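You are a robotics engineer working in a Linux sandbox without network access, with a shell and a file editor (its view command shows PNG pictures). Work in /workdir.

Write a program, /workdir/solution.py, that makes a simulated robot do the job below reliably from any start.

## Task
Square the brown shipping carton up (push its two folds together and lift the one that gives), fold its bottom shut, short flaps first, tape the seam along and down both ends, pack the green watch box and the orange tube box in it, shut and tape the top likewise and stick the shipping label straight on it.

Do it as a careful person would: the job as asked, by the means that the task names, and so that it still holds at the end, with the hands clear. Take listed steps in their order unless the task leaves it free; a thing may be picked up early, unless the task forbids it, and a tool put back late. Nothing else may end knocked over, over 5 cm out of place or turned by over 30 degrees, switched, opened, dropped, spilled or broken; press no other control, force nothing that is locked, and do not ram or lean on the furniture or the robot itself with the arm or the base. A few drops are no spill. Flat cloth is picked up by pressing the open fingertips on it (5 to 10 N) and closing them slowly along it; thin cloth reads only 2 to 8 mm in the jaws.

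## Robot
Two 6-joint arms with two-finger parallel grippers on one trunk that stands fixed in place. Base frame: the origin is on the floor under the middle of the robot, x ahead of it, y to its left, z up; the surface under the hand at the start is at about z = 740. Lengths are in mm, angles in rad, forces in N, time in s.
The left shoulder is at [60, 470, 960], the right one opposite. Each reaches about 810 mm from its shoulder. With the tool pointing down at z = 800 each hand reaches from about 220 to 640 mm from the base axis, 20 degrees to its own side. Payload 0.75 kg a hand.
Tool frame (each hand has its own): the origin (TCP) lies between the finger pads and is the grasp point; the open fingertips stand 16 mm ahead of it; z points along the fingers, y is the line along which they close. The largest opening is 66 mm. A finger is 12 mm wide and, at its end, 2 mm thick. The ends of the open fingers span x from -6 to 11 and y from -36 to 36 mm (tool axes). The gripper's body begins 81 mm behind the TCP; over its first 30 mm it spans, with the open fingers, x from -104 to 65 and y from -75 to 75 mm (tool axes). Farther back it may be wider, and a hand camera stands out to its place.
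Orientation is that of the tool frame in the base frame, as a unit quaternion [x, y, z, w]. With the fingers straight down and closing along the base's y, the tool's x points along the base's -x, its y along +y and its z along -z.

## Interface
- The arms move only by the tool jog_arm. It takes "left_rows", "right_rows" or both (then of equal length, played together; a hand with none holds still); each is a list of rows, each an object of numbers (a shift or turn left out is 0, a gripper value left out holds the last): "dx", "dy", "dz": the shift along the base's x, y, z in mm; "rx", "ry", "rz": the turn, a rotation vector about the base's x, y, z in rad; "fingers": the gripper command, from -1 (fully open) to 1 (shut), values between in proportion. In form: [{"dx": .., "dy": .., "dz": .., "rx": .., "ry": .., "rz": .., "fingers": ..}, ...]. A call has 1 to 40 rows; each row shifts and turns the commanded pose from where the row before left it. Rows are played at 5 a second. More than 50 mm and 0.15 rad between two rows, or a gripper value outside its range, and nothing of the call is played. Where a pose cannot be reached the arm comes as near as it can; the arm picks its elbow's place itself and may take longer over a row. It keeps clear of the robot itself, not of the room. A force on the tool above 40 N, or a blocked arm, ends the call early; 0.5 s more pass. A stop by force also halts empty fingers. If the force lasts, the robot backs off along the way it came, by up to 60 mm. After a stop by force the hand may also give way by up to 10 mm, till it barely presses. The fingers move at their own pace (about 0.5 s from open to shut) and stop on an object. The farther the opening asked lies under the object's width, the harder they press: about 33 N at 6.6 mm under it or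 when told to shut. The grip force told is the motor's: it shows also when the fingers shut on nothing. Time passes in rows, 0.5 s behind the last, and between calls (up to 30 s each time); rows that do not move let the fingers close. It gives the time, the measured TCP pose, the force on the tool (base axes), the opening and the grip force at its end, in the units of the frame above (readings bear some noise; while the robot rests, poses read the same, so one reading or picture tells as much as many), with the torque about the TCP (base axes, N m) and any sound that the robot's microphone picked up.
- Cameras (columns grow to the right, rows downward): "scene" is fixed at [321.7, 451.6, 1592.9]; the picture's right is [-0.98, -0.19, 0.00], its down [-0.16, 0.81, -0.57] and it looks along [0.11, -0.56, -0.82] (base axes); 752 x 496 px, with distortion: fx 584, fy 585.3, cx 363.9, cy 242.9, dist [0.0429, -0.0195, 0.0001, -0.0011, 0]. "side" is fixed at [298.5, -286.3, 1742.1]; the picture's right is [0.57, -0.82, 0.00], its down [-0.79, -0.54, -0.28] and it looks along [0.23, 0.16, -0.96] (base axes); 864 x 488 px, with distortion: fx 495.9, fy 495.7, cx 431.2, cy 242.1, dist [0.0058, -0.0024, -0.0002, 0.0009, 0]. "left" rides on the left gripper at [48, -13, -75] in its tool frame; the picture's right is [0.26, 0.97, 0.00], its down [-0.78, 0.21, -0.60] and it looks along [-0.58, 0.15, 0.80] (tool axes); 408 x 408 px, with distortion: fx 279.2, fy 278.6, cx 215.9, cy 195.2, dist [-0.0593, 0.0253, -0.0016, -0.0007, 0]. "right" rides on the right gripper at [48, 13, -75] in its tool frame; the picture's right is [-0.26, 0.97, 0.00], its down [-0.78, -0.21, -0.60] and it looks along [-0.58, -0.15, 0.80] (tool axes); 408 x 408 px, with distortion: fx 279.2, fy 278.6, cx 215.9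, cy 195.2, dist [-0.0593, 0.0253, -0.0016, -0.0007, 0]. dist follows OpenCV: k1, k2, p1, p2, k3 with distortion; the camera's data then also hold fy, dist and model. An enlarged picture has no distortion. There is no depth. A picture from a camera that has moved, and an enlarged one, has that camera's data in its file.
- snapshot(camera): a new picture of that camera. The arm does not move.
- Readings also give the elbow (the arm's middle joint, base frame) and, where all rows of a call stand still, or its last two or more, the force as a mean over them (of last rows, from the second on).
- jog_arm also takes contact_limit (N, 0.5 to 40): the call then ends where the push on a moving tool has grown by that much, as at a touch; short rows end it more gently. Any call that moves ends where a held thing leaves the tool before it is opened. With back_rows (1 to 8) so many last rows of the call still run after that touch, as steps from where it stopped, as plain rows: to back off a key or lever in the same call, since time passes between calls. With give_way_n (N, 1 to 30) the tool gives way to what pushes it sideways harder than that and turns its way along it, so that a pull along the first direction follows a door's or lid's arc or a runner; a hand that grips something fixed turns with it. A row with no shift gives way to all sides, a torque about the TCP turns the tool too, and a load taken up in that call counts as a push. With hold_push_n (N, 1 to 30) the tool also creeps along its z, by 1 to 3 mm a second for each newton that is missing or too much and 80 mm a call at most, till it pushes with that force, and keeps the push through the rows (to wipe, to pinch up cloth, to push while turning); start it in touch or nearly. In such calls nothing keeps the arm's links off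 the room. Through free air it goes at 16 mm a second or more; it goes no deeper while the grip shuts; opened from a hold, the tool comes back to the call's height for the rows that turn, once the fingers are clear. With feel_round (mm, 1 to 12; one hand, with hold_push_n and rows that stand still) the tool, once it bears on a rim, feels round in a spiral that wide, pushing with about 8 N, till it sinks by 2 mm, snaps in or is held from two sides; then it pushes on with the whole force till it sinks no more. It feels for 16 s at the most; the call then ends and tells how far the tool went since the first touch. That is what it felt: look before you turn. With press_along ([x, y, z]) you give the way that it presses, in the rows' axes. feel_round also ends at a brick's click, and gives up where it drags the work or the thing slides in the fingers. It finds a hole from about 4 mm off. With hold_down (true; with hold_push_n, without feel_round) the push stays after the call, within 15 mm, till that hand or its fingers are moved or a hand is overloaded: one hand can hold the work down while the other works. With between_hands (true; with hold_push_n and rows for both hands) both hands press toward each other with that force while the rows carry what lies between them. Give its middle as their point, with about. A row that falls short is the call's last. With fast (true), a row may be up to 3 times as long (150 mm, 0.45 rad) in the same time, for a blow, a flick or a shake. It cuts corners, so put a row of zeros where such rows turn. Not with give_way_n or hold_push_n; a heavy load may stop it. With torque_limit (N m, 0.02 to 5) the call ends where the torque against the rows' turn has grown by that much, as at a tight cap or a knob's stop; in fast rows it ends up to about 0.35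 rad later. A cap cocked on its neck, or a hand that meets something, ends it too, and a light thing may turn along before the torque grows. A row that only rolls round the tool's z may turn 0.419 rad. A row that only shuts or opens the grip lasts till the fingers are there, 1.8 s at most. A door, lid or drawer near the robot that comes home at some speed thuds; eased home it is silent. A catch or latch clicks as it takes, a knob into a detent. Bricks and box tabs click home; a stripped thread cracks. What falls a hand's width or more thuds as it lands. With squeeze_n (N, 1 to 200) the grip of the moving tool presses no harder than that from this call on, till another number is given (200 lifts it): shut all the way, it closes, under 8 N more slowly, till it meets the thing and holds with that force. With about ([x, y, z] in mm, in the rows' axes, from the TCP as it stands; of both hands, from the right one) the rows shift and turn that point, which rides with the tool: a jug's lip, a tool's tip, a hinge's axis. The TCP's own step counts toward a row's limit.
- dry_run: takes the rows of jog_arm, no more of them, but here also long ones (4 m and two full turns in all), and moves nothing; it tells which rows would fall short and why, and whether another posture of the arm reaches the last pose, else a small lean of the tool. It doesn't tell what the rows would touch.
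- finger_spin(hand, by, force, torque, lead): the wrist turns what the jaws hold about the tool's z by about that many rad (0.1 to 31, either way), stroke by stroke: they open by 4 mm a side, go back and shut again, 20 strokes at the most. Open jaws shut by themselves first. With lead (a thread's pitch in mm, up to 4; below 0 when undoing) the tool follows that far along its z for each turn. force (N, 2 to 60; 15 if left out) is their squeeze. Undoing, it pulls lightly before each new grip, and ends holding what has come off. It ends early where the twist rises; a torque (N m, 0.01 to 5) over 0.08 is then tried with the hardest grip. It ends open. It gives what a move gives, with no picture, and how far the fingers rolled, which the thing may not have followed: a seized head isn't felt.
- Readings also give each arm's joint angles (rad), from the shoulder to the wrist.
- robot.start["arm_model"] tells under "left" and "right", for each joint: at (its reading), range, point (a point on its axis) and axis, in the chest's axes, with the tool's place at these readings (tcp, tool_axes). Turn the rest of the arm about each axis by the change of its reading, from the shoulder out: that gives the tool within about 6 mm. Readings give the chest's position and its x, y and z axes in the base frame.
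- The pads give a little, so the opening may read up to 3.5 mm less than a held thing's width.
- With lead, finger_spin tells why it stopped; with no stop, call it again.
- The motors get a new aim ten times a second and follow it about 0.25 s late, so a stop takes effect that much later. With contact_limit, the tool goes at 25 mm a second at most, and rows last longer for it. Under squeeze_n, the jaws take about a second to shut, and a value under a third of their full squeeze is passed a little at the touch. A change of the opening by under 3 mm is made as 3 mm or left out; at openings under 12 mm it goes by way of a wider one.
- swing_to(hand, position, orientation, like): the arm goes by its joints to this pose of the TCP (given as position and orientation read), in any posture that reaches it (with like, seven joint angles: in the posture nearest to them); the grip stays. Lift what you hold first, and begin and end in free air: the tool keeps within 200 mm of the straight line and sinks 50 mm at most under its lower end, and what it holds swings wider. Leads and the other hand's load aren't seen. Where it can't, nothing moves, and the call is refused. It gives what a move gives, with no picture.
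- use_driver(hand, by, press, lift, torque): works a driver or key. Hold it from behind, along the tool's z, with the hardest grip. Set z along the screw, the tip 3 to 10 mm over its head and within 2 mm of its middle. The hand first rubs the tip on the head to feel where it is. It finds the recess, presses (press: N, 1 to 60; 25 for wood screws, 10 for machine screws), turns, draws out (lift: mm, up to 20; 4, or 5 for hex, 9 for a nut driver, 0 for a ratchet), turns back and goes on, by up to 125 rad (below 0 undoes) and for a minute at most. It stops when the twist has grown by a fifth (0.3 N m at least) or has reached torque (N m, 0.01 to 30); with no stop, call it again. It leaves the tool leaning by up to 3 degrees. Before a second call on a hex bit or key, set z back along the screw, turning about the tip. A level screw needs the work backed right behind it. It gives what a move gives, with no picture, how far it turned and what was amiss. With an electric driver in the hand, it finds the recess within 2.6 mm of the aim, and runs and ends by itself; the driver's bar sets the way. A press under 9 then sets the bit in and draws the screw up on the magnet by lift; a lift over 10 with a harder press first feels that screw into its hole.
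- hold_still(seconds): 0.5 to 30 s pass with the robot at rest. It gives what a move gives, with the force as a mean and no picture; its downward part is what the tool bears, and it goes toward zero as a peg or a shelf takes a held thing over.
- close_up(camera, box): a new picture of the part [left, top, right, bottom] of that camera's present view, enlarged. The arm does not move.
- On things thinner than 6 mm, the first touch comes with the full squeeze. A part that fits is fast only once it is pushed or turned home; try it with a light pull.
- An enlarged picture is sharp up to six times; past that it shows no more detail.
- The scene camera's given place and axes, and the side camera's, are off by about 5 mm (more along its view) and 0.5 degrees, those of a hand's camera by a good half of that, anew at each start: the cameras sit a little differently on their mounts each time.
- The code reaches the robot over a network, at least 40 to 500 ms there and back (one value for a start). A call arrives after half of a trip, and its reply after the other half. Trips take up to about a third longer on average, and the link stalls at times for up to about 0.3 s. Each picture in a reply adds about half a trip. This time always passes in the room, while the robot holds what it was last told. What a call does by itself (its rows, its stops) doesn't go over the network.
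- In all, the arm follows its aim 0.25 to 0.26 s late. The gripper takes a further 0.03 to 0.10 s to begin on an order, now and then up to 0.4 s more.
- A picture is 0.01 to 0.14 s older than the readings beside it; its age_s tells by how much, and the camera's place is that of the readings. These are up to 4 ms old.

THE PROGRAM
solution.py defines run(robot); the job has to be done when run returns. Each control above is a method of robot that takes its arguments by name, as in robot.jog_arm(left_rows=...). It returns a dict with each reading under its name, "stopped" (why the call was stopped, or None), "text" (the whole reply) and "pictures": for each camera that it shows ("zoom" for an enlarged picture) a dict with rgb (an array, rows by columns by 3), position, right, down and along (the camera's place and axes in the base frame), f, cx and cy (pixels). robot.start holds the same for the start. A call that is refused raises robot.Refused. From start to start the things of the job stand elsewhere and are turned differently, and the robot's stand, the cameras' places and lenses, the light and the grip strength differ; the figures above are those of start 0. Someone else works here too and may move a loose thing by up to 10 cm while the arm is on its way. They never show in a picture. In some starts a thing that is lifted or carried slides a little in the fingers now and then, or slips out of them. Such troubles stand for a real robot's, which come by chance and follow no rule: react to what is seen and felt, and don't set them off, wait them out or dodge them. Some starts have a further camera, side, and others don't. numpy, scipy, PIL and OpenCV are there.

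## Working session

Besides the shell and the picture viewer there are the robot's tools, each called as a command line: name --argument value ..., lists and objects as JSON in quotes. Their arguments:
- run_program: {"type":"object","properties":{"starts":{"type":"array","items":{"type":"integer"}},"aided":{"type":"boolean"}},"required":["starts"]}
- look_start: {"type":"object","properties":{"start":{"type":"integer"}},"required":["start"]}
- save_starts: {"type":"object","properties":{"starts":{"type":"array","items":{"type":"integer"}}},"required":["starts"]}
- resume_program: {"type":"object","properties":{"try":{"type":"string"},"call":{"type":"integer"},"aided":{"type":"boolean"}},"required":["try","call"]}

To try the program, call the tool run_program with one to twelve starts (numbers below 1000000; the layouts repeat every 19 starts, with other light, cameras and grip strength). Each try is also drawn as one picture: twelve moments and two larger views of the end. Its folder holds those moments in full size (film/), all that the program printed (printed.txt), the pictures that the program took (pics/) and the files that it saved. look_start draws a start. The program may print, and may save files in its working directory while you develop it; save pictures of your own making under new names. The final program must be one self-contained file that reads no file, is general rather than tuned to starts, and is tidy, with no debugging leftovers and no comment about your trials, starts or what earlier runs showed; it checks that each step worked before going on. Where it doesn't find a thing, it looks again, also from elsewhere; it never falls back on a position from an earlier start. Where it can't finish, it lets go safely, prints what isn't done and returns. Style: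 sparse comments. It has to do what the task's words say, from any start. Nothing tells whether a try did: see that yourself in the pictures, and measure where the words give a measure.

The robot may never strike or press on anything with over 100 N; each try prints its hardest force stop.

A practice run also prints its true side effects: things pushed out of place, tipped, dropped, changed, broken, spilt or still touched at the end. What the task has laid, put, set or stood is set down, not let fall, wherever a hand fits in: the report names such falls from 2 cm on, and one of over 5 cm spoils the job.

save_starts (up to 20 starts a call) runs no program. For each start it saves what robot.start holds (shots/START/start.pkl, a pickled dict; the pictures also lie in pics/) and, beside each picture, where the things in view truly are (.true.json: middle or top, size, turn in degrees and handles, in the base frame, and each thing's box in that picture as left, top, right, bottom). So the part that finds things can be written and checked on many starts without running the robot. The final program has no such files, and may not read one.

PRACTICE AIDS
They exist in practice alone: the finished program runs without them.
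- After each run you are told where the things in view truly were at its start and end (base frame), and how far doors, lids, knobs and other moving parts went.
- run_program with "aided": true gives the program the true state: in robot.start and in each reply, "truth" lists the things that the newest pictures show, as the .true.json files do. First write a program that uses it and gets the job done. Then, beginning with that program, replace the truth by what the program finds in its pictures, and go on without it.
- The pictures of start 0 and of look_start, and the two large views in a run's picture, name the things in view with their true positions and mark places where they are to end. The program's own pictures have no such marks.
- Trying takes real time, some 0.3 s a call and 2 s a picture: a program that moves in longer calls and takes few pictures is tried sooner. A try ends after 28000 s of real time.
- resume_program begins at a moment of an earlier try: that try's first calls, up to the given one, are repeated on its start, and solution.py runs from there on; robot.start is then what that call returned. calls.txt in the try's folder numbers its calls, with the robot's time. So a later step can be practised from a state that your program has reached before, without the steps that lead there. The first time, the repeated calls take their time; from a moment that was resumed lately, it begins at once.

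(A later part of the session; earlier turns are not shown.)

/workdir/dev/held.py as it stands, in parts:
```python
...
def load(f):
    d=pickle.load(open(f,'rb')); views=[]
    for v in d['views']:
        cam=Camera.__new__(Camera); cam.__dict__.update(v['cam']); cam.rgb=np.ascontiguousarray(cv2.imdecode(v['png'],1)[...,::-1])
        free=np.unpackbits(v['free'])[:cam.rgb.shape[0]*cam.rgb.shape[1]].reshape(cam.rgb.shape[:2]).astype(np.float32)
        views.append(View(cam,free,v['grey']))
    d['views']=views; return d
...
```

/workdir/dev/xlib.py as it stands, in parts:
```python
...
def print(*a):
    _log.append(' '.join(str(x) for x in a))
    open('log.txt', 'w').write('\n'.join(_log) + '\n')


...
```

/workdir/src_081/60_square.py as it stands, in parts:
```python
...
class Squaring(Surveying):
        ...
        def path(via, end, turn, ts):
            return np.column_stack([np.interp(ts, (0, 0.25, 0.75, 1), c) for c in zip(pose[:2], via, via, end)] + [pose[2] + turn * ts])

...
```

```bash
cd /workdir; awk '/^== 7/{f=1} /^== 9/{f=0} f' runs/086_start99/log.txt | grep -v "^     pose" | cut -c1-220 | head -120
```

```text
== 7 pack the green box t=780 calls 463 cpu 56
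  match green   [403  -5] -123 views 2 clear 0.68 shown 1.7 like 0.96 err [-2  0] 0
  planned ('green', np.float64(-4.1), ('right', array([-5.49,  0.  , 20.62]), array([-0.41, -0.  , -0.91]), array([ 370., -255.,    0.])))
  choose right slide room 20.0 (0, -1) [ 0.15 -0.02  2.17  0.65  1.03 -0.31]
  fit? views 3 clear 0.45 shown 2.4 err [ 0  0 -1] 0 skew 0 [-1  0  0  0]
  fit  views 3 clear 0.47 shown 2.9 err [ 0  0 -1] 1 skew 0 [-1  0  0  0]
seen       t=800 R [ -22 -214  205] [-3  2 -1] op 0.0 66.0 [ 369 -259  849] yaw -0 tilt 1 skew -0 [  1 -32   0 -36] [90 89 90 90]
  match green   [404  -5] -123 views 2 clear 0.57 shown 1.3 like 0.73 err [-1  0] 0
gripped    t=818 R [ 36 258 -61] [-3 -4  2] op 0.0 54.9 [ 369 -259  849] yaw -0 tilt 1 skew -0 [  1 -32   0 -36] [90 89 90 90]
       green [ 35. 253. -82.] -123.01293957890239 0 orang [-106.  366.  -89.] 9.987060421097606 20 op 0.0 26.1
lifted     t=820 R [ 34 255   4] [ 0  0 -4] op 0.0 54.9 [ 369 -259  849] yaw -0 tilt 1 skew -0 [  1 -32   0 -36] [90 89 90 90]
       green [ 32. 250. -15.] -123.01293957890239 1 orang [-106.  366.  -89.] 9.987060421097606 20 op 0.0 25.9
  fit? views 2 clear 0.47 shown 1.4 err [ 0  0 -1] 1 skew 0 [-1  0  0  0]
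low        t=833 R [  0  22 -49] [-1  0 -1] op 0.0 54.9 [ 369 -259  849] yaw -0 tilt 1 skew -0 [  1 -32   0 -36] [90 89 90 90]
       green [ -1.  16. -69.] -105.01293957890239 0 orang [-106.  366.  -89.] 9.987060421097606 20 op 0.0 25.5
set        t=835 R [  1  21 -61] [-4 -4 11] op 0.0 54.9 [ 370 -255  849] yaw -0 tilt 1 skew -0 [  1 -32   0 -36] [90 89 90 90]
       green [ -0.  16. -80.] -105.01293957890239 1 orang [-107.  364.  -81.] 9.987060421097606 20 op 0.0 26.1
packed     t=840 R [  0 -17 138] [ 1  1 -2] op 0.0 62.8 [ 370 -255  849] yaw -0 tilt 1 skew -0 [  1 -32   0 -36] [90 89 90 90]
       green [ -0.  16. -80.] -105.01293957890239 1 orang [-107.  364.  -81.] 9.987060421097606 20 op 0.0 25.8
  fit  views 3 clear 0.41 shown 2.9 err [-1  0 -1] 1 skew 0 [-1  0  0  0]
seen       t=844 R [   1 -127  260] [ 1  1 -1] op 0.0 65.8 [ 370 -255  849] yaw -0 tilt 1 skew -0 [  1 -32   0 -36] [90 89 90 90]
  match green   [ 371 -240]  256 views 3 clear 0.57 shown 2.4 like 0.96 err [1 0] 1
  inside green [   1.36   15.49 -108.  ]
== 8 pack the orange box t=853 calls 510 cpu 63
  match orange  [263 108]   10 views 3 clear 0.56 shown 3.0 like 0.88 err [-3  0] -0
  planned ('orange', -99, None)
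  planned ('pull', 'orange', 8, array([ 30., -15.,   0.]))
  match orange  [262 108]   10 views 3 clear 0.60 shown 2.0 like 0.81 err [-3  0] 0
gripped    t=882 R [ -70 -128  235] [1 1 0] op 37.1 65.8 [ 370 -255  849] yaw -0 tilt 1 skew -0 [  1 -32   0 -36] [90 89 90 90]
       green [ -0.  16. -80.] -105.01293957890239 1 orang [-107.  365.  -81.] 9.987060421097606 19 op 37.1 8.8
low        t=885 R [ -70 -128  235] [0 0 0] op 37.1 65.8 [ 370 -255  849] yaw -0 tilt 1 skew -0 [  1 -32   0 -36] [90 89 90 90]
       green [ -0.  16. -80.] -105.01293957890239 1 orang [-76. 349. -68.] 9.987060421097606 19 op 37.1 9.5
set        t=887 R [ -70 -128  235] [0 0 0] op 37.2 65.8 [ 370 -255  849] yaw -0 tilt 1 skew -0 [  1 -32   0 -36] [90 89 90 90]
       green [ -0.  16. -80.] -105.01293957890239 1 orang [-76. 348. -75.] 9.987060421097606 16 op 37.2 9.8
packed     t=891 R [ -70 -128  236] [ 0 -1 -1] op 46.1 65.8 [ 370 -255  849] yaw -0 tilt 1 skew -0 [  1 -32   0 -36] [90 89 90 90]
       green [ -0.  16. -80.] -105.01293957890239 1 orang [-80. 362. -79.] 6.987060421097607 22 op 46.1 0.1
  match orange  [289 106]    7 views 3 clear 0.57 shown 3.0 like 0.79 err [-3  0] 0
  planned ('orange', -99, None)
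  planned ('pull', 'orange', 8, array([  0., -15.,   0.]))
  match orange  [289 107]    7 views 3 clear 0.59 shown 2.0 like 0.80 err [-3  0] 0
gripped    t=921 R [ -70 -128  236] [ 0 -1  0] op 37.6 65.8 [ 370 -255  849] yaw -0 tilt 1 skew -0 [  1 -32   0 -36] [90 89 90 90]
       green [ -0.  16. -80.] -105.01293957890239 1 orang [-81. 364. -79.] 7.987060421097607 21 op 37.6 7.5
low        t=924 R [ -70 -128  236] [0 0 0] op 37.6 65.8 [ 370 -255  849] yaw -0 tilt 1 skew -0 [  1 -32   0 -36] [90 89 90 90]
       green [ -0.  16. -80.] -105.01293957890239 1 orang [-81. 347. -69.] 8.987060421097606 21 op 37.6 7.8
set        t=926 R [ -70 -128  236] [-1  0  0] op 37.7 65.8 [ 370 -255  849] yaw -0 tilt 1 skew -0 [  1 -32   0 -36] [90 89 90 90]
       green [ -0.  16. -80.] -105.01293957890239 1 orang [-80. 344. -75.] 7.987060421097607 13 op 37.7 10.4
packed     t=930 R [ -70 -128  236] [ 0 -1  0] op 45.8 65.8 [ 370 -255  849] yaw -0 tilt 1 skew -0 [  1 -32   0 -36] [90 89 90 90]
       green [ -0.  16. -80.] -105.01293957890239 1 orang [-81. 361. -78.] 3.987060421097607 20 op 45.8 0.1
  MOVED orange [ 2. 16.] yaw 6 tilt 19 z 766.0 t=931
  match orange  [289 107]    7 views 3 clear 0.62 shown 3.0 like 0.84 err [-2  0] 1
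  planned ('orange', -99, None)
  planned ('pull', 'orange', 8, array([  0., -15.,   0.]))
  match orange  [289 107]    7 views 3 clear 0.64 shown 2.1 like 0.80 err [-2  0] 1
gripped    t=961 R [ -70 -128  236] [0 0 0] op 42.1 65.8 [ 370 -255  849] yaw -0 tilt 1 skew -0 [  1 -32   0 -36] [90 89 90 90]
       green [ -0.  16. -80.] -105.01293957890239 1 orang [-80. 366. -86.] 12.987060421097606 90 op 42.1 7.5
  MOVED board [  4. -22.] yaw -78 tilt 0 z 744.0 t=961
  MOVED board [  5. -23.] yaw -78 tilt 0 z 744.0 t=963
low        t=966 R [ -70 -128  236] [0 0 1] op 41.3 65.8 [ 370 -255  849] yaw -0 tilt 1 skew -0 [  1 -32   0 -36] [90 89 90 90]
       green [ -0.  16. -80.] -105.01293957890239 1 orang [-81. 348. -75.] 8.987060421097606 91 op 41.3 8.0
set        t=968 R [ -70 -128  236] [0 0 0] op 37.8 65.8 [ 370 -255  849] yaw -0 tilt 1 skew -0 [  1 -32   0 -36] [90 89 90 90]
       green [ -0.  16. -80.] -105.01293957890239 1 orang [-81. 349. -82.] 9.987060421097606 105 op 37.8 8.5
packed     t=971 R [ -70 -128  236] [1 0 0] op 45.9 65.8 [ 370 -255  849] yaw -0 tilt 1 skew -0 [  1 -32   0 -36] [90 89 90 90]
       green [ -0.  16. -80.] -105.01293957890239 1 orang [-81. 354. -82.] 5.987060421097607 106 op 45.9 0.1
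TROUBLE no hand can put the orange box into the carton
trouble    t=972 R [ -70 -128  236] [0 0 0] op 45.8 65.8 [ 370 -255  849] yaw -0 tilt 1 skew -0 [  1 -32   0 -36] [90 89 90 90]
  fit  views 3 clear 0.45 shown 2.9 err [-1  0 -1] 1 skew 0 [-1  0  0  0]
seen       t=985 R [ -86 -178  254] [ 0  0 -1] op 45.8 65.8 [ 370 -255  849] yaw -0 tilt 1 skew -0 [  1 -32   0 -36] [90 89 90 90]
  match orange  [288  97]    7 views 3 clear 0.62 shown 3.0 like 0.80 err [-3 -1] 1
  planned ('orange', -99, None)
  planned ('pull', 'orange', 8, array([0., 0., 0.]))
  match orange  [288 101]    6 views 3 clear 0.38 shown 2.0 like 0.70 err [-3  3] 0
  match orange  [288  97]    7 views 3 clear 0.64 shown 2.0 like 0.82 err [-3 -1] 1
  NOTE heard: crack / stopped in row 1 (left hand): the force on the tool passed its limit at 47 N (the readings are from after the stop); the commanded pose is now the measured one
gripped    t=1022 R [ -68 -128  228] [-1 -1  1] op 0.0 65.8 [ 370 -255  849] yaw -0 tilt 1 skew -0 [  1 -32   0 -36] [90 89 90 90]
       green [ -0.  16. -80.] -105.01293957890239 1 orang [-80. 350. -83.] 7.987060421097607 106 op 0.0 25.4
TROUBLE the orange box is not in the hand
trouble    t=1022 R [ -68 -128  228] [-1 -1  1] op 0.0 65.8 [ 370 -255  849] yaw -0 tilt 1 skew -0 [  1 -32   0 -36] [90 89 90 90]
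  fit  views 3 clear 0.41 shown 2.9 err [-1 -1 -1] 1 skew 0 [-1  0  0  0]
seen       t=1033 R [-190  -83  232] [1 0 2] op 0.0 65.8 [ 370 -255  849] yaw -0 tilt 1 skew -0 [  1 -32   0 -36] [90 89 90 90]
  match orange  [289  93]    9 views 3 clear 0.50 shown 3.0 like 0.75 err [-3 -1] 1
  planned ('orange', -99, None)
  planned ('pull', 'orange', 8, array([0., 0., 0.]))
  match orange  [290  95]    9 views 3 clear 0.51 shown 2.0 like 0.76 err [-3  0] 1
gripped    t=1062 R [ -70 -129  233] [-2  0 -1] op 37.8 65.8 [ 370 -255  849] yaw -0 tilt 1 skew -0 [  1 -32   0 -36] [90 89 90 90]
       green [ -0.  16. -80.] -105.01293957890239 1 orang [-79. 348. -84.] 8.987060421097606 104 op 37.8 7.7
low        t=1066 R [ -70 -129  234] [-2  0  0] op 37.8 65.8 [ 370 -255  849] yaw -0 tilt 1 skew -0 [  1 -32   0 -36] [90 89 90 90]
       green [ -0.  16. -80.] -105.01293957890239 1 orang [-82. 350. -69.] 9.987060421097606 104 op 37.8 7.8
  MOVED board [  5. -25.] yaw -79 tilt 0 z 744.0 t=1066
set        t=1068 R [ -70 -129  234] [0 0 0] op 37.4 65.8 [ 370 -255  849] yaw -0 tilt 1 skew -0 [  1 -32   0 -36] [90 89 90 90]
       green [ -0.  16. -80.] -105.01293957890239 1 orang [-84. 350. -83.] 8.987060421097606 104 op 37.4 9.1
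packed     t=1071 R [ -70 -129  234] [0 0 0] op 46.5 65.8 [ 370 -255  849] yaw -0 tilt 1 skew -0 [  1 -32   0 -36] [90 89 90 90]
       green [ -0.  16. -80.] -105.01293957890239 1 orang [-84. 350. -83.] 8.987060421097606 103 op 46.5 0.1
  match orange  [286  93]   10 views 3 clear 0.46 shown 3.0 like 0.83 err [-2 -2] -0
  planned ('orange', -99, None)
  planned ('pull', 'orange', 8, array([0., 0., 0.]))
  match orange  [286  93]   10 views 3 clear 0.46 shown 2.0 like 0.83 err [-2 -2] 0
gripped    t=1100 R [ -69 -129  233] [-1  0  0] op 38.0 65.8 [ 370 -255  849] yaw -0 tilt 1 skew -0 [  1 -32   0 -36] [90 89 90 90]
       green [ -0.  16. -80.] -105.01293957890239 1 orang [-83. 350. -83.] 9.987060421097606 104 op 38.0 7.9
low        t=1103 R [ -69 -129  233] [0 0 1] op 38.0 65.8 [ 370 -255  849] yaw -0 tilt 1 skew -0 [  1 -32   0 -36] [90 89 90 90]
       green [ -0.  16. -80.] -105.01293957890239 1 orang [-82. 349. -70.] 9.987060421097606 104 op 38.0 7.7
set        t=1106 R [ -69 -129  233] [0 0 0] op 37.8 65.8 [ 370 -255  849] yaw -0 tilt 1 skew -0 [  1 -32   0 -36] [90 89 90 90]
       green [ -0.  16. -80.] -105.01293957890239 1 orang [-83. 351. -83.] 9.987060421097606 104 op 37.8 7.8
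packed     t=1109 R [ -69 -129  233] [1 1 1] op 45.9 65.8 [ 370 -255  849] yaw -0 tilt 1 skew -0 [  1 -32   0 -36] [90 89 90 90]
       green [ -0.  16. -80.] -105.01293957890239 1 orang [-83. 350. -83.] 9.987060421097606 103 op 45.9 0.3
  match orange  [287  97]   11 views 3 clear 0.41 shown 3.0 like 0.70 err [-2  2] 0
  planned ('orange', 10.0, ('right', array([-7.06,  0.  , 19.22]), array([-0.31, -0.  , -0.95]), array([ 369.44, -255.84,    0.01])))
  match orange  [286  93]   12 views 2 clear 0.49 shown 1.2 like 0.77 err [-3 -1] 1
gripped    t=1138 op 65.8 39.8 [ 370 -255  849] yaw -0 tilt 1 skew -0 [  1 -32   0 -36] [90 89 90 90]
       green [ -0.  16. -80.] -105.01293957890239 1 orang [-83. 350. -83.] 8.987060421097606 101 op 65.8 0.0
lifted     t=1141 op 65.8 39.6 [ 370 -255  849] yaw -0 tilt 1 skew -0 [  1 -32   0 -36] [90 89 90 90]
       green [ -0.  16. -80.] -105.01293957890239 1 orang [-84. 350. -10.] 9.987060421097606 101 op 65.8 0.0
  fit? views 2 clear 0.41 shown 1.4 err [-1  1 -1] 1 skew 0 [-1  0  0  0]
low        t=1153 R [  0  14 -11] [1 0 1] op 65.8 39.6 [ 370 -255  849] yaw -0 tilt 1 skew -0 [  1 -32   0 -36] [90 89 90 90]
       green [ -0.  16. -80.] -105.01293957890239 1 orang [ -0.   7. -24.] 88.98706042109761 101 op 65.8 0.0
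set        t=1156 R [  0  15 -27] [1 0 2] op 65.8 38.7 [ 370 -255  849] yaw -0 tilt 1 skew -1 [  1 -32   0 -36] [90 89 90 90]
       green [ -0.  16. -80.] -105.01293957890239 1 orang [ -0.   9. -39.] 88.98706042109761 98 op 65.8 0.1
packed     t=1161 R [  0 -23 135] [ 0  0 -2] op 65.8 45.8 [ 370 -255  849] yaw -0 tilt 1 skew -1 [  1 -32   0 -36] [90 89 90 90]
       green [ -0.  16. -80.] -105.01293957890239 1 orang [  1.   8. -42.] 89.98706042109761 90 op 65.8 0.1
  fit  views 3 clear 0.43 shown 2.9 err [-1 -1 -1] 1 skew 1 [-1  0  0  0]
seen       t=1164 R [ -88 -129  280] [ 0  1 -3] op 65.8 65.8 [ 370 -255  849] yaw -0 tilt 1 skew -1 [  1 -32   0 -36] [90 89 90 90]
```

```bash
cd /workdir; awk '$2>984 && $2<1026' runs/086_start99/calls.txt | cut -c1-100; grep -n "crack" runs/086_start99/log.txt | cut -c1-400; python3 - <<'P'
import glob,cv2,numpy as np,sys
sys.path.insert(0,'/workdir/dev')
import held
fs=sorted(glob.glob('/workdir/runs/086_start99/d*_orange.pkl')); print(len(fs))
import pickle
for f in fs:
    d=pickle.load(open(f,'rb')); print(f[-15:],np.round(d['pose'][:2]),[ (n,t['centre'],t.get('size')) for n,t in d['TR'].items() if 'post' in n])
P
ls runs/086_start99/film
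```

```text
581 985.0 s jog_arm
582 985.2 s close_up
583 985.5 s close_up
584 985.8 s snapshot
585 990.0 s jog_arm
586 992.6 s jog_arm
587 992.8 s close_up
588 993.1 s close_up
589 993.5 s snapshot
590 997.5 s jog_arm
591 1005.5 s jog_arm
592 1005.7 s close_up
593 1006.0 s close_up
594 1006.4 s snapshot
595 1010.9 s jog_arm
596 1011.9 s jog_arm
597 1013.0 s jog_arm
598 1013.8 s jog_arm
599 1015.4 s jog_arm
600 1016.4 s jog_arm
601 1021.7 s jog_arm
602 1023.0 s jog_arm
603 1025.6 s jog_arm
327:  NOTE heard: crack / stopped in row 1 (left hand): the force on the tool passed its limit at 47 N (the readings are from after the stop); the commanded pose is now the measured one
18
d007_orange.pkl [263. 109.] []
d054_orange.pkl [263. 108.] []
d055_orange.pkl [262. 108.] []
d056_orange.pkl [289. 106.] []
d057_orange.pkl [289. 107.] []
d058_orange.pkl [289. 107.] []
d059_orange.pkl [289. 107.] []
d061_orange.pkl [288.  97.] []
d062_orange.pkl [288. 101.] []
d063_orange.pkl [288.  97.] []
d065_orange.pkl [289.  93.] []
d066_orange.pkl [290.  95.] []
d067_orange.pkl [286.  93.] []
d068_orange.pkl [286.  93.] []
d069_orange.pkl [287.  97.] []
d070_orange.pkl [286.  93.] []
d073_orange.pkl [ 370. -247.] []
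d074_orange.pkl [ 375. -236.] []
00_0s.png
01_47s.png
02_115s.png
03_186s.png
04_297s.png
05_466s.png
06_715s.png
07_885s.png
08_1090s.png
09_1348s.png
10_1750s.png
11_2114s.png
```

View /workdir/runs/086_start99/film.png

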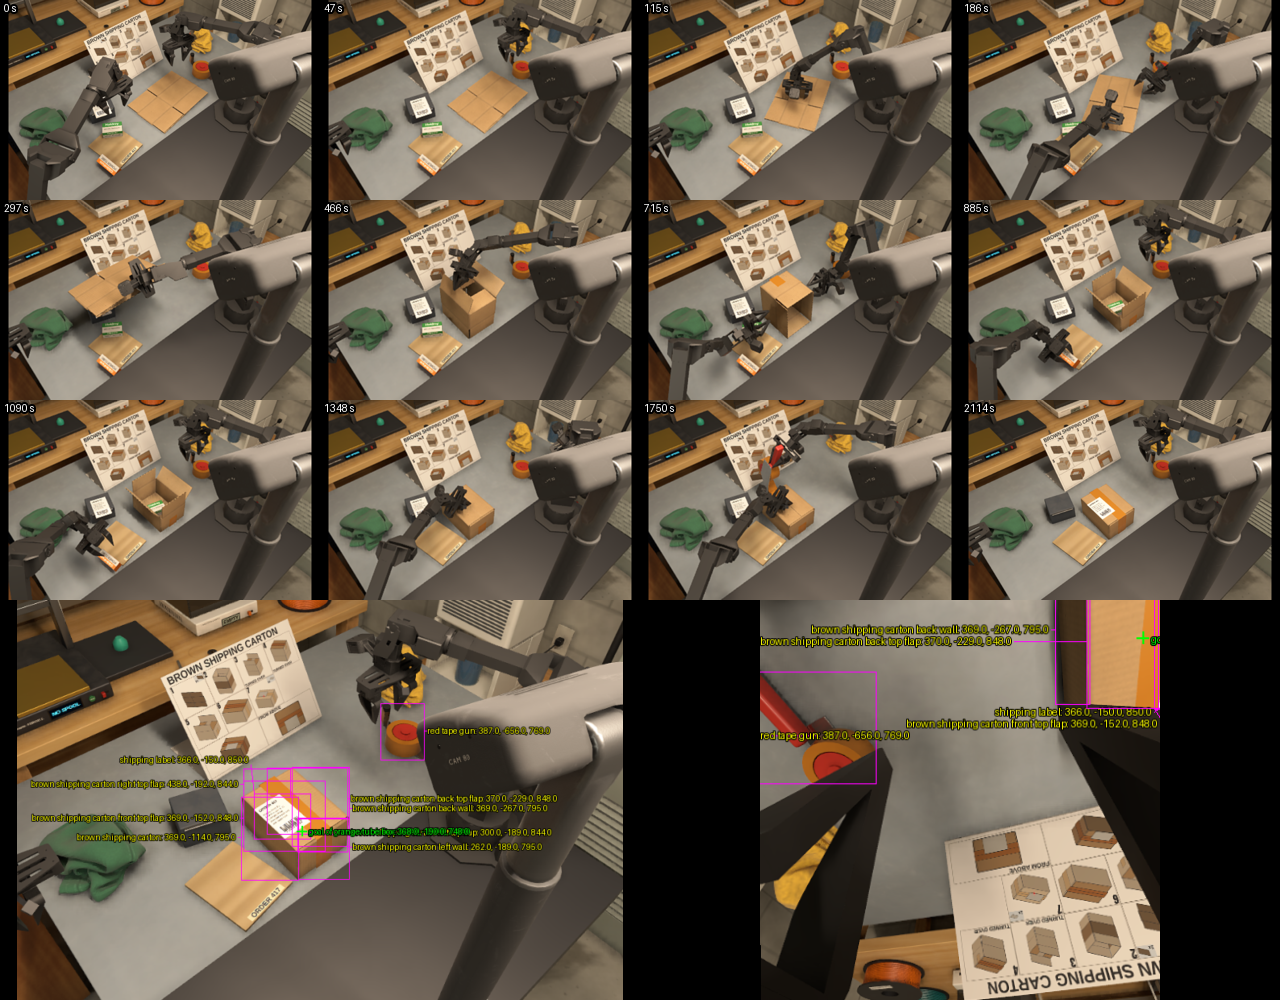

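```bash
cd /workdir; sed -n 136,298p src/10_motion.py
```

```text
    @property
    def goal(self):
        return self.place(self.goal_q)

    @property
    def point(self):
        return self.pose[0] + self.pose[1] @ self.tip

    @property
    def lag(self):
        return self.goal[0] + self.goal[1] @ self.tip - self.point

    def more(self, axes=np.eye(3), most=20):
        """The load that would make up the tip's present lag along these axes."""
        A = np.atleast_2d(axes)
        J = self.jacobian(self.q, self.tip)
        f = self.load + A.T @ A @ np.linalg.inv(J / self.STIFF @ J.T + 0.2 * np.eye(3)) @ A.T @ A @ self.lag
        along = A.T @ A @ f
        return f - along * max(0, 1 - most / max(norm(along), 1e-6))

    def lead(self, q, load):
        strain = sum(f @ self.jacobian(q, at) for f, at in ((load, self.tip), (self.weight[0] * Z, self.weight[1])) if f.any()) / self.STIFF
        return self.sag(q) + self.FRICTION * self.slack + strain

    def row(self, q, load):
        """The jog row that brings the joints to q, with their sag and friction made up for."""
        self.slack = np.clip(self.slack + (q - self.goal_q) / 0.002, -1, 1)
        self.bias *= math.exp(-abs(q - self.goal_q).max() / 0.5)
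        p, R = self.chain(q + self.lead(q, load) + self.bias)[:2]
        d, r = p - self.aim[0], unrot(R @ self.aim[1].T)
        k = min(1, 49 / max(norm(d), 1), 0.147 / max(norm(r), 0.01))
        self.aim = self.aim[0] + k * d, rot(k * r) @ self.aim[1]
        self.goal_q, self.load = q, load
        return dict(zip(('dx', 'dy', 'dz', 'rx', 'ry', 'rz'), map(float, k * np.r_[d, r])))


class Rig:
    def __init__(self, robot):
        self.robot = robot
        self.arms = {h: Arm(h, robot.start) for h in HANDS}
        self.left, self.right = self.arms['left'], self.arms['right']
        self.fixed = {n: Camera(p) for n, p in robot.start.get('pictures', {}).items() if n not in HANDS}
        self.fixed_err = {n: np.zeros(6) for n in self.fixed}
        self.sounds = []

    def heard(self, reply):
        self.sounds += [word for line in reply.get('text', '').split('\n') if line.startswith('heard') for word in re.findall('rip|snap', line)]
        if 'left_position' in reply:
            for arm in self.arms.values():
                arm.read(reply)
        return reply

    def play(self, joints, grips=None, loads=None, ramp=3, **options):
        """joints: arm -> joint angles row by row; grips: arm -> gripper value; loads: arm -> force to press with."""
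        n = max(map(len, joints.values()))
        share = np.minimum(1, np.arange(1, n + 1) / min(n, ramp))[:, None]
        loads = {arm: (loads or {}).get(arm, arm.load) for arm in joints}
        loads = {arm: f if np.ndim(f) == 2 else arm.load + share * (f - arm.load) for arm, f in loads.items()}
        for first in range(0, n, 40):
            rows = {}
            for arm, qs in joints.items():
                grip = np.broadcast_to((grips or {}).get(arm, np.nan), n)
                rows[arm.name + '_rows'] = [
                    dict(arm.row(qs[min(i, len(qs) - 1)], loads[arm][i]), **({} if np.isnan(grip[i]) else {'fingers': float(grip[i])}))
                    for i in range(first, min(n, first + 40))]
            reply = self.heard(self.robot.jog_arm(**rows, **options))
            why = reply['stopped'] or ('out of reach' if 'out of reach' in reply['text'] else None)
            if why:
                for arm in self.arms.values():
                    if arm in joints or 'now the measured' in why:
                        arm.resync()
            self.check_loads()
            if why:
                return why
        return None

    def check_loads(self):
        for arm in self.arms.values():
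            if arm.opening < 0.4 * arm.width - 0.3:
                arm.let_go()
                raise Trouble('something slipped out of the %s hand' % arm.name)

    def move(self, ways, grips=None, loads=None, step=30, turn=0.1, rest=0, **options):
        """ways: arm -> poses (p, R), joined by straight lines; the arms' lists run in step. A load is one force, or one a pose."""
        at, ends = {arm: arm.goal for arm in ways}, [0]
        joints = {arm: [arm.goal_q] for arm in ways}
        for i in range(max(map(len, ways.values()))):
            legs = {}
            for arm, way in ways.items():
                p, R = (old if new is None else new for old, new in zip(at[arm], way[min(i, len(way) - 1)]))
                legs[arm] = at[arm], p - at[arm][0], unrot(R @ at[arm][1].T)
                at[arm] = np.asarray(p, float), R
            n = max(math.ceil(max(norm(d) / step, norm(r) / turn, 0.01) - 1e-6) for _, d, r in legs.values())
            for arm, ((p, R), d, r) in legs.items():
                for t in np.arange(1, n + 1) / n:
                    q, room = arm.solve(p + t * d, rot(t * r) @ R, joints[arm][-1])
                    if room < 0 and room < arm.solve(*arm.goal)[1] - 0.01:
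                        raise Trouble('the %s hand cannot reach %s' % (arm.name, np.round(p + t * d)))
                    joints[arm].append(q)
            ends.append(ends[-1] + n)
        rows = np.arange(1, ends[-1] + rest + 1)
        loads = {arm: f if np.ndim(f) == 1 else np.column_stack([np.interp(rows, ends, c) for c in np.vstack([arm.load, f]).T])
                 for arm, f in (loads or {}).items()}
        return self.play({arm: qs[1:] + qs[-1:] * rest for arm, qs in joints.items()}, grips, loads, **options)

    def go(self, arm, p=None, R=None, grip=None, **options):
        return self.move({arm: [(p, R)]}, None if grip is None else {arm: grip}, **options)

    def shift(self, arm, d, **options):
        return self.go(arm, arm.goal[0] + d, **options)

    def sweep(self, arm, way, grip=None):
        """way: joint angles, joined by straight lines in joint space."""
        grips, joints, q0 = None if grip is None else {arm: grip}, [], arm.goal_q

        def towards(a, b):
            fine = [arm.chain(a + (b - a) * t)[:2] for t in np.linspace(0, 1, 9)]
            n = max(max(norm(v[0] - u[0]) / 38, norm(unrot(v[1] @ u[1].T)) / 0.125) for u, v in zip(fine, fine[1:]))
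            n = max(1, math.ceil(max(8 * n, abs(b - a).max() / 0.2)))
            return [a + (b - a) * t for t in np.arange(1, n + 1) / n]

        for q1 in way:
            if q0[4] * q1[4] < 0:
                straight = q0 + (q1 - q0) * q0[4] / (q0[4] - q1[4])
                bent = vec(0, 0, 0, 0, math.copysign(0.28, q0[4]), 0)
                why = self.play({arm: joints + towards(q0, straight + bent)}, grips) or self.swing(arm, straight - bent)
                if why:
                    return why
                joints, q0 = [], straight - bent
            joints += towards(q0, q1)
            q0 = q1
        return self.play({arm: joints}, grips)

    def swing(self, arm, q):
        """Goes to q by the joints: the only way through the straight wrist."""
        arm.slack = np.clip(arm.slack + (q - arm.goal_q) / 0.002, -1, 1)
        aimed = q + arm.lead(q, arm.load) + arm.bias
        p, R = arm.chain(aimed)[:2]
        try:
            reply = self.heard(self.robot.swing_to(hand=arm.name, position=p.tolist(), orientation=Rotation.from_matrix(R).as_quat().tolist(),
                                                   like=np.insert(aimed, 2, 0).tolist()))
        except self.robot.Refused as why:
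            raise Trouble('the %s wrist cannot swing over (%s)' % (arm.name, why))
        arm.aim, arm.goal_q = (p, R), q
        if reply['stopped']:
            arm.resync()
        self.check_loads()
        return reply['stopped']

    def settle(self, *arms, within=1.2, tries=3):
        """In free air: close in on the goal."""
        for _ in range(tries):
            off = [a for a in arms if norm(a.pose[0] - a.goal[0]) > within]
            if not off:
                break
            goals = {a: [a.goal_q] for a in off}
            for a in off:
                aimed = a.joints(*a.aim, a.q)[0]
                a.bias = aimed - a.q - a.lead(a.q, a.load)
                a.goal_q = a.q.copy()
            self.play(goals)
```

```bash
cd /workdir; grep -B5 -A3 "VISION FAIL" runs/086_start87/log.txt runs/086_start94/log.txt | cut -d/ -f3- | cut -c1-190; grep -B8 -A6 "force on the tool" runs/086_start88/log.txt | cut -c1-190;  grep -B12 -A14 "TROUBLE" runs/086_start89/log.txt | cut -c1-190; cat src/65_shut.py
```

```text
log.txt-  NOTE stopped in row 4 (right hand): the held thing left the tool; the commanded pose is now the measured one
log.txt-nip 0.7    t=287 R [ 93 -11 -40] [1 1 1] op 0.0 29.4 [377 -91 922] yaw 3 tilt 0 skew 4 [145  -1   0 -43] [0 1 0 0]
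log.txt-nip 1.0    t=288 R [101 -11 -40] [-4 -2 -1] op 0.0 14.0 [372 -94 924] yaw 3 tilt 1 skew 4 [164  -1   0 -43] [0 1 0 0]
log.txt-nipped     t=292 R [82 -9 54] [-6 -5 -3] op 0.0 66.1 [375 -94 922] yaw 3 tilt 0 skew 3 [121  -1   0 -43] [0 1 0 0]
log.txt-  fit  views 3 clear 0.42 shown 2.8 err [0 0 0] -0 skew -1 [-37   1   0  -1]
log.txt:  VISION FAIL
log.txt-seen       t=295 R [-20 -20 278] [ 0  0 -2] op 0.0 66.1 [375 -94 922] yaw 3 tilt 0 skew 3 [121  -1   0 -43] [0 1 0 0]
log.txt-== 3 fold the near short flap of the bottom t=295 calls 160 cpu 24
log.txt-  choose right fold room 17.9 (-30, 1, -12) [ 0.75  0.27  1.53  0.84  1.51 -0.4 ]
--
log.txt-  NOTE stopped in row 4 (right hand): the held thing left the tool; the commanded pose is now the measured one
log.txt-nip 0.7    t=265 R [ 94  -8 -40] [1 1 1] op 0.0 29.0 [377 -93 922] yaw 2 tilt 0 skew 4 [145  -1   0 -42] [0 1 0 1]
log.txt-nip 1.0    t=267 R [102  -8 -39] [-5 -3  0] op 0.0 12.9 [375 -95 924] yaw 2 tilt 1 skew 4 [165  -1   0 -42] [0 1 0 1]
log.txt-nipped     t=270 R [80 -6 54] [-5 -5 -2] op 0.0 65.8 [378 -94 922] yaw 1 tilt 0 skew 3 [122  -1   0 -42] [0 1 0 1]
log.txt-  fit  views 3 clear 0.41 shown 2.9 err [1 1 0] 0 skew 0 [-38   1   0  -2]
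log.txt:  VISION FAIL
log.txt-seen       t=273 R [-47  30 280] [4 5 3] op 0.0 65.8 [378 -94 922] yaw 1 tilt 0 skew 3 [122  -1   0 -42] [0 1 0 1]
log.txt-== 3 fold the near short flap of the bottom t=273 calls 142 cpu 23
log.txt-  choose right fold room 18.0 (-30, 1, -12) [ 0.77  0.27  1.53  0.82  1.49 -0.4 ]
-116 -48 24 t=424 L [11 46  8] [ 2  1 19] R [-115   -4  -51] [-8 -1  0] op 0.0 22.4 [ 402 -113  922] yaw 6 tilt 0 skew 0 [93 90 93 90] [0 0 0 1]
      roller [-121   -5  -60] off in gun [ -1 -11   2] turn [-0.4  2.  -1.9] T [-0.1  1.2  0.1] gauge 2.9
near leg   t=424 L [11 46  8] [ 2  1 19] R [-115   -4  -51] [-8 -1  0] op 0.0 22.4 [ 402 -113  922] yaw 6 tilt 0 skew 0 [93 90 93 90] [0 0 0 1]
      roller [-121   -5  -60] off in gun [ -1 -11   2] turn [-0.4  2.  -1.9] T [-0.1  1.2  0.1] gauge 2.9
  NOTE heard: snap
taped      t=426 L [10 47  7] [ 2  0 20] R [-147   -5   50] [ 1  0 -6] op 0.0 22.4 [ 402 -113  922] yaw 6 tilt 0 skew 0 [92 90 93 90] [0 0 0 1]
      roller [-152   -7   40] off in gun [  0 -11   2] turn [-0.4  1.9 -2. ] T [0.  0.3 0.1] gauge 2.9
  TAPE (True,)
  NOTE stopped in row 6 (right hand): the force on the tool passed its limit at 44 N (the readings are from after the stop); the commanded pose is now the measured one
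gun down   t=438 L [11 47  7] [ 2 -1  1] op 0.0 21.8 [ 402 -113  922] yaw 6 tilt 0 skew 0 [92 90 92 90] [0 0 0 2]
  fit  views 3 clear 0.36 shown 3.0 err [0 0 0] 0 skew 1 [-2  0 -2  0]
seen       t=456 R [-12 -96 120] [ 1  1 -1] op 0.0 66.0 [ 401 -109  922] yaw 6 tilt 0 skew 0 [92 90 92 90] [0 0 0 1]
== 5 turn the carton over t=456 calls 314 cpu 39
  choose left roll room 17.5 (1,) [ 0.73  0.64  1.97  2.4   1.11 -2.73]
  choose right roll room 20.0 (-1,) [ 0.13  0.58  2.12  1.46  1.44 -2.67]
creased    t=923 R [-54 -13  69] [ 1  1 -3] op 46.2 0.0 [368 -99 848] yaw -1 tilt 0 skew -1 [ 88 -32  61 -34] [90 90 90 90]
  fit  views 3 clear 0.53 shown 2.6 err [1 0 0] 1 skew 1 [ 0  0 -1 -2]
seen       t=924 R [ -15 -126  192] [4 2 1] op 46.2 65.7 [368 -99 848] yaw -1 tilt 0 skew -1 [ 88 -32  61 -34] [90 90 90 90]
  choose right straddle room 20.0 (-10, 1, 0) [ 1.    0.25  1.76  0.07  1.   -0.62]
  fit? views 3 clear 0.52 shown 1.6 err [1 0 0] 1 skew 1 [ 0  0 -1 -2]
astride    t=934 R [-81   1 -35] [ 0 -1  3] op 46.2 65.7 [368 -99 848] yaw -1 tilt 0 skew -1 [ 88 -32 122 -34] [90 90 90 90]
nip 0.3    t=936 R [-84   2 -36] [ 2  1 -1] op 46.2 47.9 [ 366 -100  848] yaw -1 tilt 0 skew -1 [ 88 -32 129 -34] [90 90 90 90]
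nip 0.7    t=937 R [-93   1 -37] [0 1 2] op 46.2 29.7 [ 367 -100  848] yaw -1 tilt 0 skew -1 [ 88 -32 144 -34] [90 90 90 90]
nip 1.0    t=939 R [-102    2  -37] [2 2 0] op 46.2 12.5 [ 370 -101  848] yaw -1 tilt 0 skew -1 [ 88 -32 165 -34] [90 90 90 90]
nipped     t=942 R [-83   1  50] [ 1  1 -2] op 46.2 66.0 [ 370 -101  848] yaw -1 tilt 0 skew -1 [ 88 -32  85 -34] [90 90 90 90]
  fit  views 3 clear 0.52 shown 2.9 err [1 0 0] 1 skew 1 [  0   0 -13  -2]
seen       t=944 R [-104 -136  197] [2 3 1] op 46.2 66.0 [ 370 -101  848] yaw -1 tilt 0 skew -1 [ 88 -32  85 -34] [90 90 90 90]
TROUBLE a short flap does not lie flat
trouble    t=944 R [-104 -136  197] [2 3 1] op 46.2 66.0 [ 370 -101  848] yaw -1 tilt 0 skew -1 [ 88 -32  85 -34] [90 90 90 90]
  fit  views 3 clear 0.52 shown 2.9 err [0 0 0] 0 skew 1 [ -4   0 -13  -2]
seen       t=952 R [-134  -82  274] [2 3 2] op 46.2 66.0 [ 370 -101  848] yaw -1 tilt 0 skew -1 [ 88 -32  85 -34] [90 90 90 90]
  choose right straddle room 20.0 (-10, 1, 0) [ 1.    0.25  1.77  0.07  1.   -0.61]
  fit? views 3 clear 0.49 shown 1.6 err [1 0 0] 1 skew 1 [ -4   0 -13  -2]
astride    t=964 R [-80  -1 -36] [0 1 4] op 46.2 66.0 [ 370 -101  848] yaw -1 tilt 0 skew -1 [ 88 -32 122 -34] [90 90 90 90]
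nip 0.3    t=966 R [-84  -2 -37] [ 3  3 -1] op 46.2 47.5 [ 368 -101  848] yaw -1 tilt 0 skew -1 [ 88 -32 130 -34] [90 90 90 90]
nip 0.7    t=967 R [-93  -2 -37] [ 3  3 -2] op 46.2 29.7 [ 371 -101  848] yaw -2 tilt 0 skew -1 [ 88 -32 144 -34] [90 90 90 90]
  NOTE stopped in row 4 (right hand): the held thing left the tool; the commanded pose is now the measured one
nip 1.0    t=970 R [-102   -3  -37] [0 2 0] op 46.2 11.2 [ 372 -102  848] yaw -2 tilt 0 skew -1 [ 88 -32 167 -34] [90 90 90 90]
nipped     t=973 R [-87  -1  44] [ 1  0 -2] op 46.2 65.7 [ 372 -102  848] yaw -2 tilt 0 skew -1 [ 88 -32  92 -34] [90 90 90 90]
  fit  views 3 clear 0.51 shown 2.9 err [-1 -1  0] 0 skew 1 [-4  0  0 -2]
seen       t=976 R [  77 -108  225] [ 1  0 -2] op 46.2 65.7 [ 372 -102  848] yaw -2 tilt 0 skew -1 [ 88 -32  92 -34] [90 90 90 90]
== 11 fold the long flaps of the top and tape them t=976 calls 642 cpu 74


ACROSS, ASIDE = (-8, -22), (8, 50)  # where the left fingertip holds the shut flaps, before and after the first tape is on


class Shutting(Squaring):
    on_seam = False

    def crease(self, bend, sides):
        """Bends flaps in or out; sides: arm -> side. The back of a finger bears on the flap's edge, so the push is nearly upright."""
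        rig, box = self.rig, self.carton
        sense, slope, beyond, ways = np.sign(bend), 15, 24, {}
        angles = np.r_[np.linspace(0, sense * min(abs(bend), 90 - slope), 7), np.linspace(90, bend, 4) if bend > 90 else []]
        for arm, side in sides.items():
            _, along, out, _ = box.hinge(side)

            def fold(lean, flip, aside):
                way, R0 = [], rot(rad(lean) * pointing(sense * out, slope - 90)) @ chisel(sense * out, WEDGE + slope, flip)
                R1 = rot(rad(0.7 * lean) * out) @ chisel(out, 90, flip)
                ahead = R0 @ vec(0, flip * math.sin(rad(WEDGE)), math.cos(rad(WEDGE))) * beyond
                for a in sense * np.maximum(sense * angles, sense * box.upper[side]):
                    past = max(0, a - 90 + slope)
                    edge = box.on_flap(side, a, FLAP, aside, CARD * (sense > 0))[0]
                    way.append(with_point(vec(0, -2 * flip, 16), edge + rot(-rad(past) * along) @ ahead, rot(past / 50 * unrot(R1 @ R0.T)) @ R0))
                return [(way[0][0] + 20 * Z, R0)] + way

            sign = -1 if side == NEAR else 1
            options = [(sign * l, f, sign * y) for l in (0, 15, 30, -15) for y in (0, -12, 12, -24) for f in (1, -1)]
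            others = np.delete(box.panels(), [side, 4 + side], 0)
            _, ways[arm], q = self.choose(arm, fold, options, self.around(arm, ('carton',), [others]), -4, opening=0)
            arm.tip = TIP
            self.travel(arm, q, SHUT)
        self.carton_still_there()
        rig.settle(*sides)
        rig.move({arm: way[1:2] for arm, way in ways.items()}, step=7)
        for i, a in enumerate(angles):
            rig.move({arm: [way[1 + i]] for arm, way in ways.items()}, loads=dict.fromkeys(sides, -np.interp(abs(a), (22, 50), (22, 4)) * Z), step=5, rest=2 * (i == 0))
            self.note('fold %d' % a)
        rig.move({arm: way[-2:-5:-1] for arm, way in ways.items()}, loads=dict.fromkeys(sides, 0 * Z), step=12)
        for arm, side in sides.items():
            self.leave(arm, 30 * Z, 70 * Z)
            box.upper[side] = 0.55 * (bend - 11 * sense)
        box.skew *= 0.4
        self.note('creased')

    def nip(self, side):
        """Squeezes a folded short flap against its wall."""
        rig, right, box = self.rig, self.right, self.carton
        hinge, along, out, _ = box.hinge(side)
        right.tip = TIP

        def straddle(lean, flip, aside):
            R = rot(rad(lean) * out) @ frame(-Z, flip * out)
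            return [with_point(TIP, hinge + aside * along + x * out + z * Z, R) for x, z in ((-20, 55), (-22, -34), (-3, -34))]

        sign = 1 if side == FAR else -1
        options = [(sign * l, f, sign * y) for l in (18, 26, 10, 0) for y in (0, -12, 12) for f in (1, -1)]
        others = np.delete(box.panels(), [side, 4 + side], 0)
        option, way, q = self.choose(right, straddle, options, self.around(right, ('carton',), [others]), -4, opening=[65, 65, 14])
        self.travel(right, q, OPEN)
        self.carton_still_there()
        rig.settle(right)
        rig.move({right: way[1:2]}, loads={right: -3 * Z}, step=10)
        self.note('astride')
        if right.point[2] > box.p[2] - 20:
            raise Trouble('a finger landed on the wall')
        for t in (0.33, 0.66, 1):
            rig.move({right: [(way[1][0] + t * (way[2][0] - way[1][0]), None)]}, {right: 1 - (65 - 53 * t) / 33}, step=4, squeeze_n=14, rest=2)
            self.note('nip %.1f' % t)
        rig.move({right: way[1:2]}, {right: OPEN}, {right: 0 * Z}, step=8, squeeze_n=200)
        rig.move({right: way[:1]}, step=15)
        box.upper[side] = 92
        self.note('nipped')

    def fold_long_flaps(self):
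        """The hands push the long flaps against each other, so that the carton stays put."""
        rig, left, right, box = self.rig, self.left, self.right, self.carton
        sides, r = {left: LEFT, right: RIGHT}, 54
        start = box.upper[[LEFT, RIGHT]]
        even = max(45, start.max())
        bends = np.linspace(0, even - start.min(), 9)
        angles = np.vstack([np.minimum(start + bends[:, None], even), np.linspace((even, even), (90, 90), 5)[1:]]).T
        ways, loads = {}, {}
        for (arm, side), turning in zip(sides.items(), angles):
            sign = 1 if arm is left else -1

            def push(heading, flip):
                way = [with_point(TIP, box.on_flap(side, a, r, 8 if arm is left else 22, CARD + off)[0],
                                  chisel(box.heading(-sign * (90 - heading)), np.clip(a + 48, 8, 35 if arm is left else 42), flip))
                       for a, off in [(turning[0], 22)] + [(a, 1) for a in turning]]
                return way + [self.pressing(x, y, up, 35, heading, flip) for x, y in (ACROSS, ASIDE) for up in (0, 20) if arm is left]

            option, ways[arm], q = self.choose(arm, push, [(h, f) for h in ((12, 25, 0) if arm is left else (0, -12, 12)) for f in (1, -1)],
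                                               self.around(arm, ('carton', 'arm')), opening=0)
            loads[arm] = [-box.on_flap(side, a, 0)[1] * min(260, 20 + 7 * (a - turning[0])) / r for a in turning]
            arm.tip = TIP
            self.travel(arm, q, SHUT)
            if arm is left:
                self.holding = option
        self.carton_still_there()
        rig.settle(left, right)
        for i in range(len(angles[0])):
            rig.move({arm: [way[1 + i]] for arm, way in ways.items()}, loads={arm: f[i] for arm, f in loads.items()}, step=8)
            self.note('fold %d %d' % tuple(angles[:, i]))
        rig.move({left: [(None, None)], right: [(None, None)]}, loads={left: -6 * Z, right: -10 * Z}, rest=2)
        box.upper[:] = 90
        self.note('folded')
        if max(left.point[2], right.point[2]) > box.p[2] + 22:
            raise Trouble('the long flaps did not go down')

    def pressing(self, x, y, up, pitch, heading, flip):
        return with_point(TIP, self.carton.at(x, y, CARD + 2 + up), chisel(self.carton.heading(heading - 90), pitch, flip))

    def hold_seam(self):
        """The back of the left finger slides across the seam and holds both flaps."""
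        way = [self.pressing(ACROSS[0], y, up, pitch, *self.holding) for y, up, pitch in ((15, 9, 28), (ACROSS[1], 9, 28), (ACROSS[1], 0, 35))]
        self.rig.move({self.left: way}, loads={self.left: [-3 * Z, -3 * Z, -14 * Z]}, step=6, rest=2)
        self.on_seam = True
        self.note('palm')
        if self.left.opening > 0.8:
            raise Trouble('a finger caught in the seam')
        self.leave(self.right, 20 * Z, 60 * Z - 60 * self.carton.R[:, 1])
        self.see_carton(self.right)
        if self.carton.upper.min() < 72:
            raise Trouble('the flaps are not shut')

    def release_seam(self):
        """The finger rolls onto its tip first, since lifted flat it may cling to the card."""
        left, self.on_seam = self.left, False
        x, y, _ = (left.point - self.carton.p) @ self.carton.R
        pitch = next((a for a in range(58, 35, -3) if left.solve(*self.pressing(x, y, 25, a, *self.holding))[1] > 0.02), 35)
        self.rig.move({left: [self.pressing(x, y, up, pitch, *self.holding) for up in (0, 25)]}, loads={left: [-8 * Z, 0 * Z]}, step=8, turn=0.07)
        self.leave(left, 50 * Z + 40 * Y)

    def fold_short_flap(self, side):
        """Bent far enough, the flap stays lying flat."""
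        right = self.right
        if self.carton.upper[side] < 48:
            self.bring_carton(self.place, 20)
            self.crease(125, {right: side})
            self.see_carton(right)
        if 40 < self.carton.upper[side] < 82:
            self.nip(side)
            self.see_carton(right)
        if self.carton.upper[side] < 76:
            raise Trouble('a short flap does not lie flat')

    def splay(self):
        """Both long flaps at once, so that the carton does not tip."""
        if self.carton.upper[[LEFT, RIGHT]].max() > -22:
            self.crease(-80, {self.left: LEFT, self.right: RIGHT})
            self.park(self.left)
            self.see_carton(self.right)
        if self.carton.upper[[LEFT, RIGHT]].max() > -18:
            raise Trouble('the long flaps do not stay apart')
```

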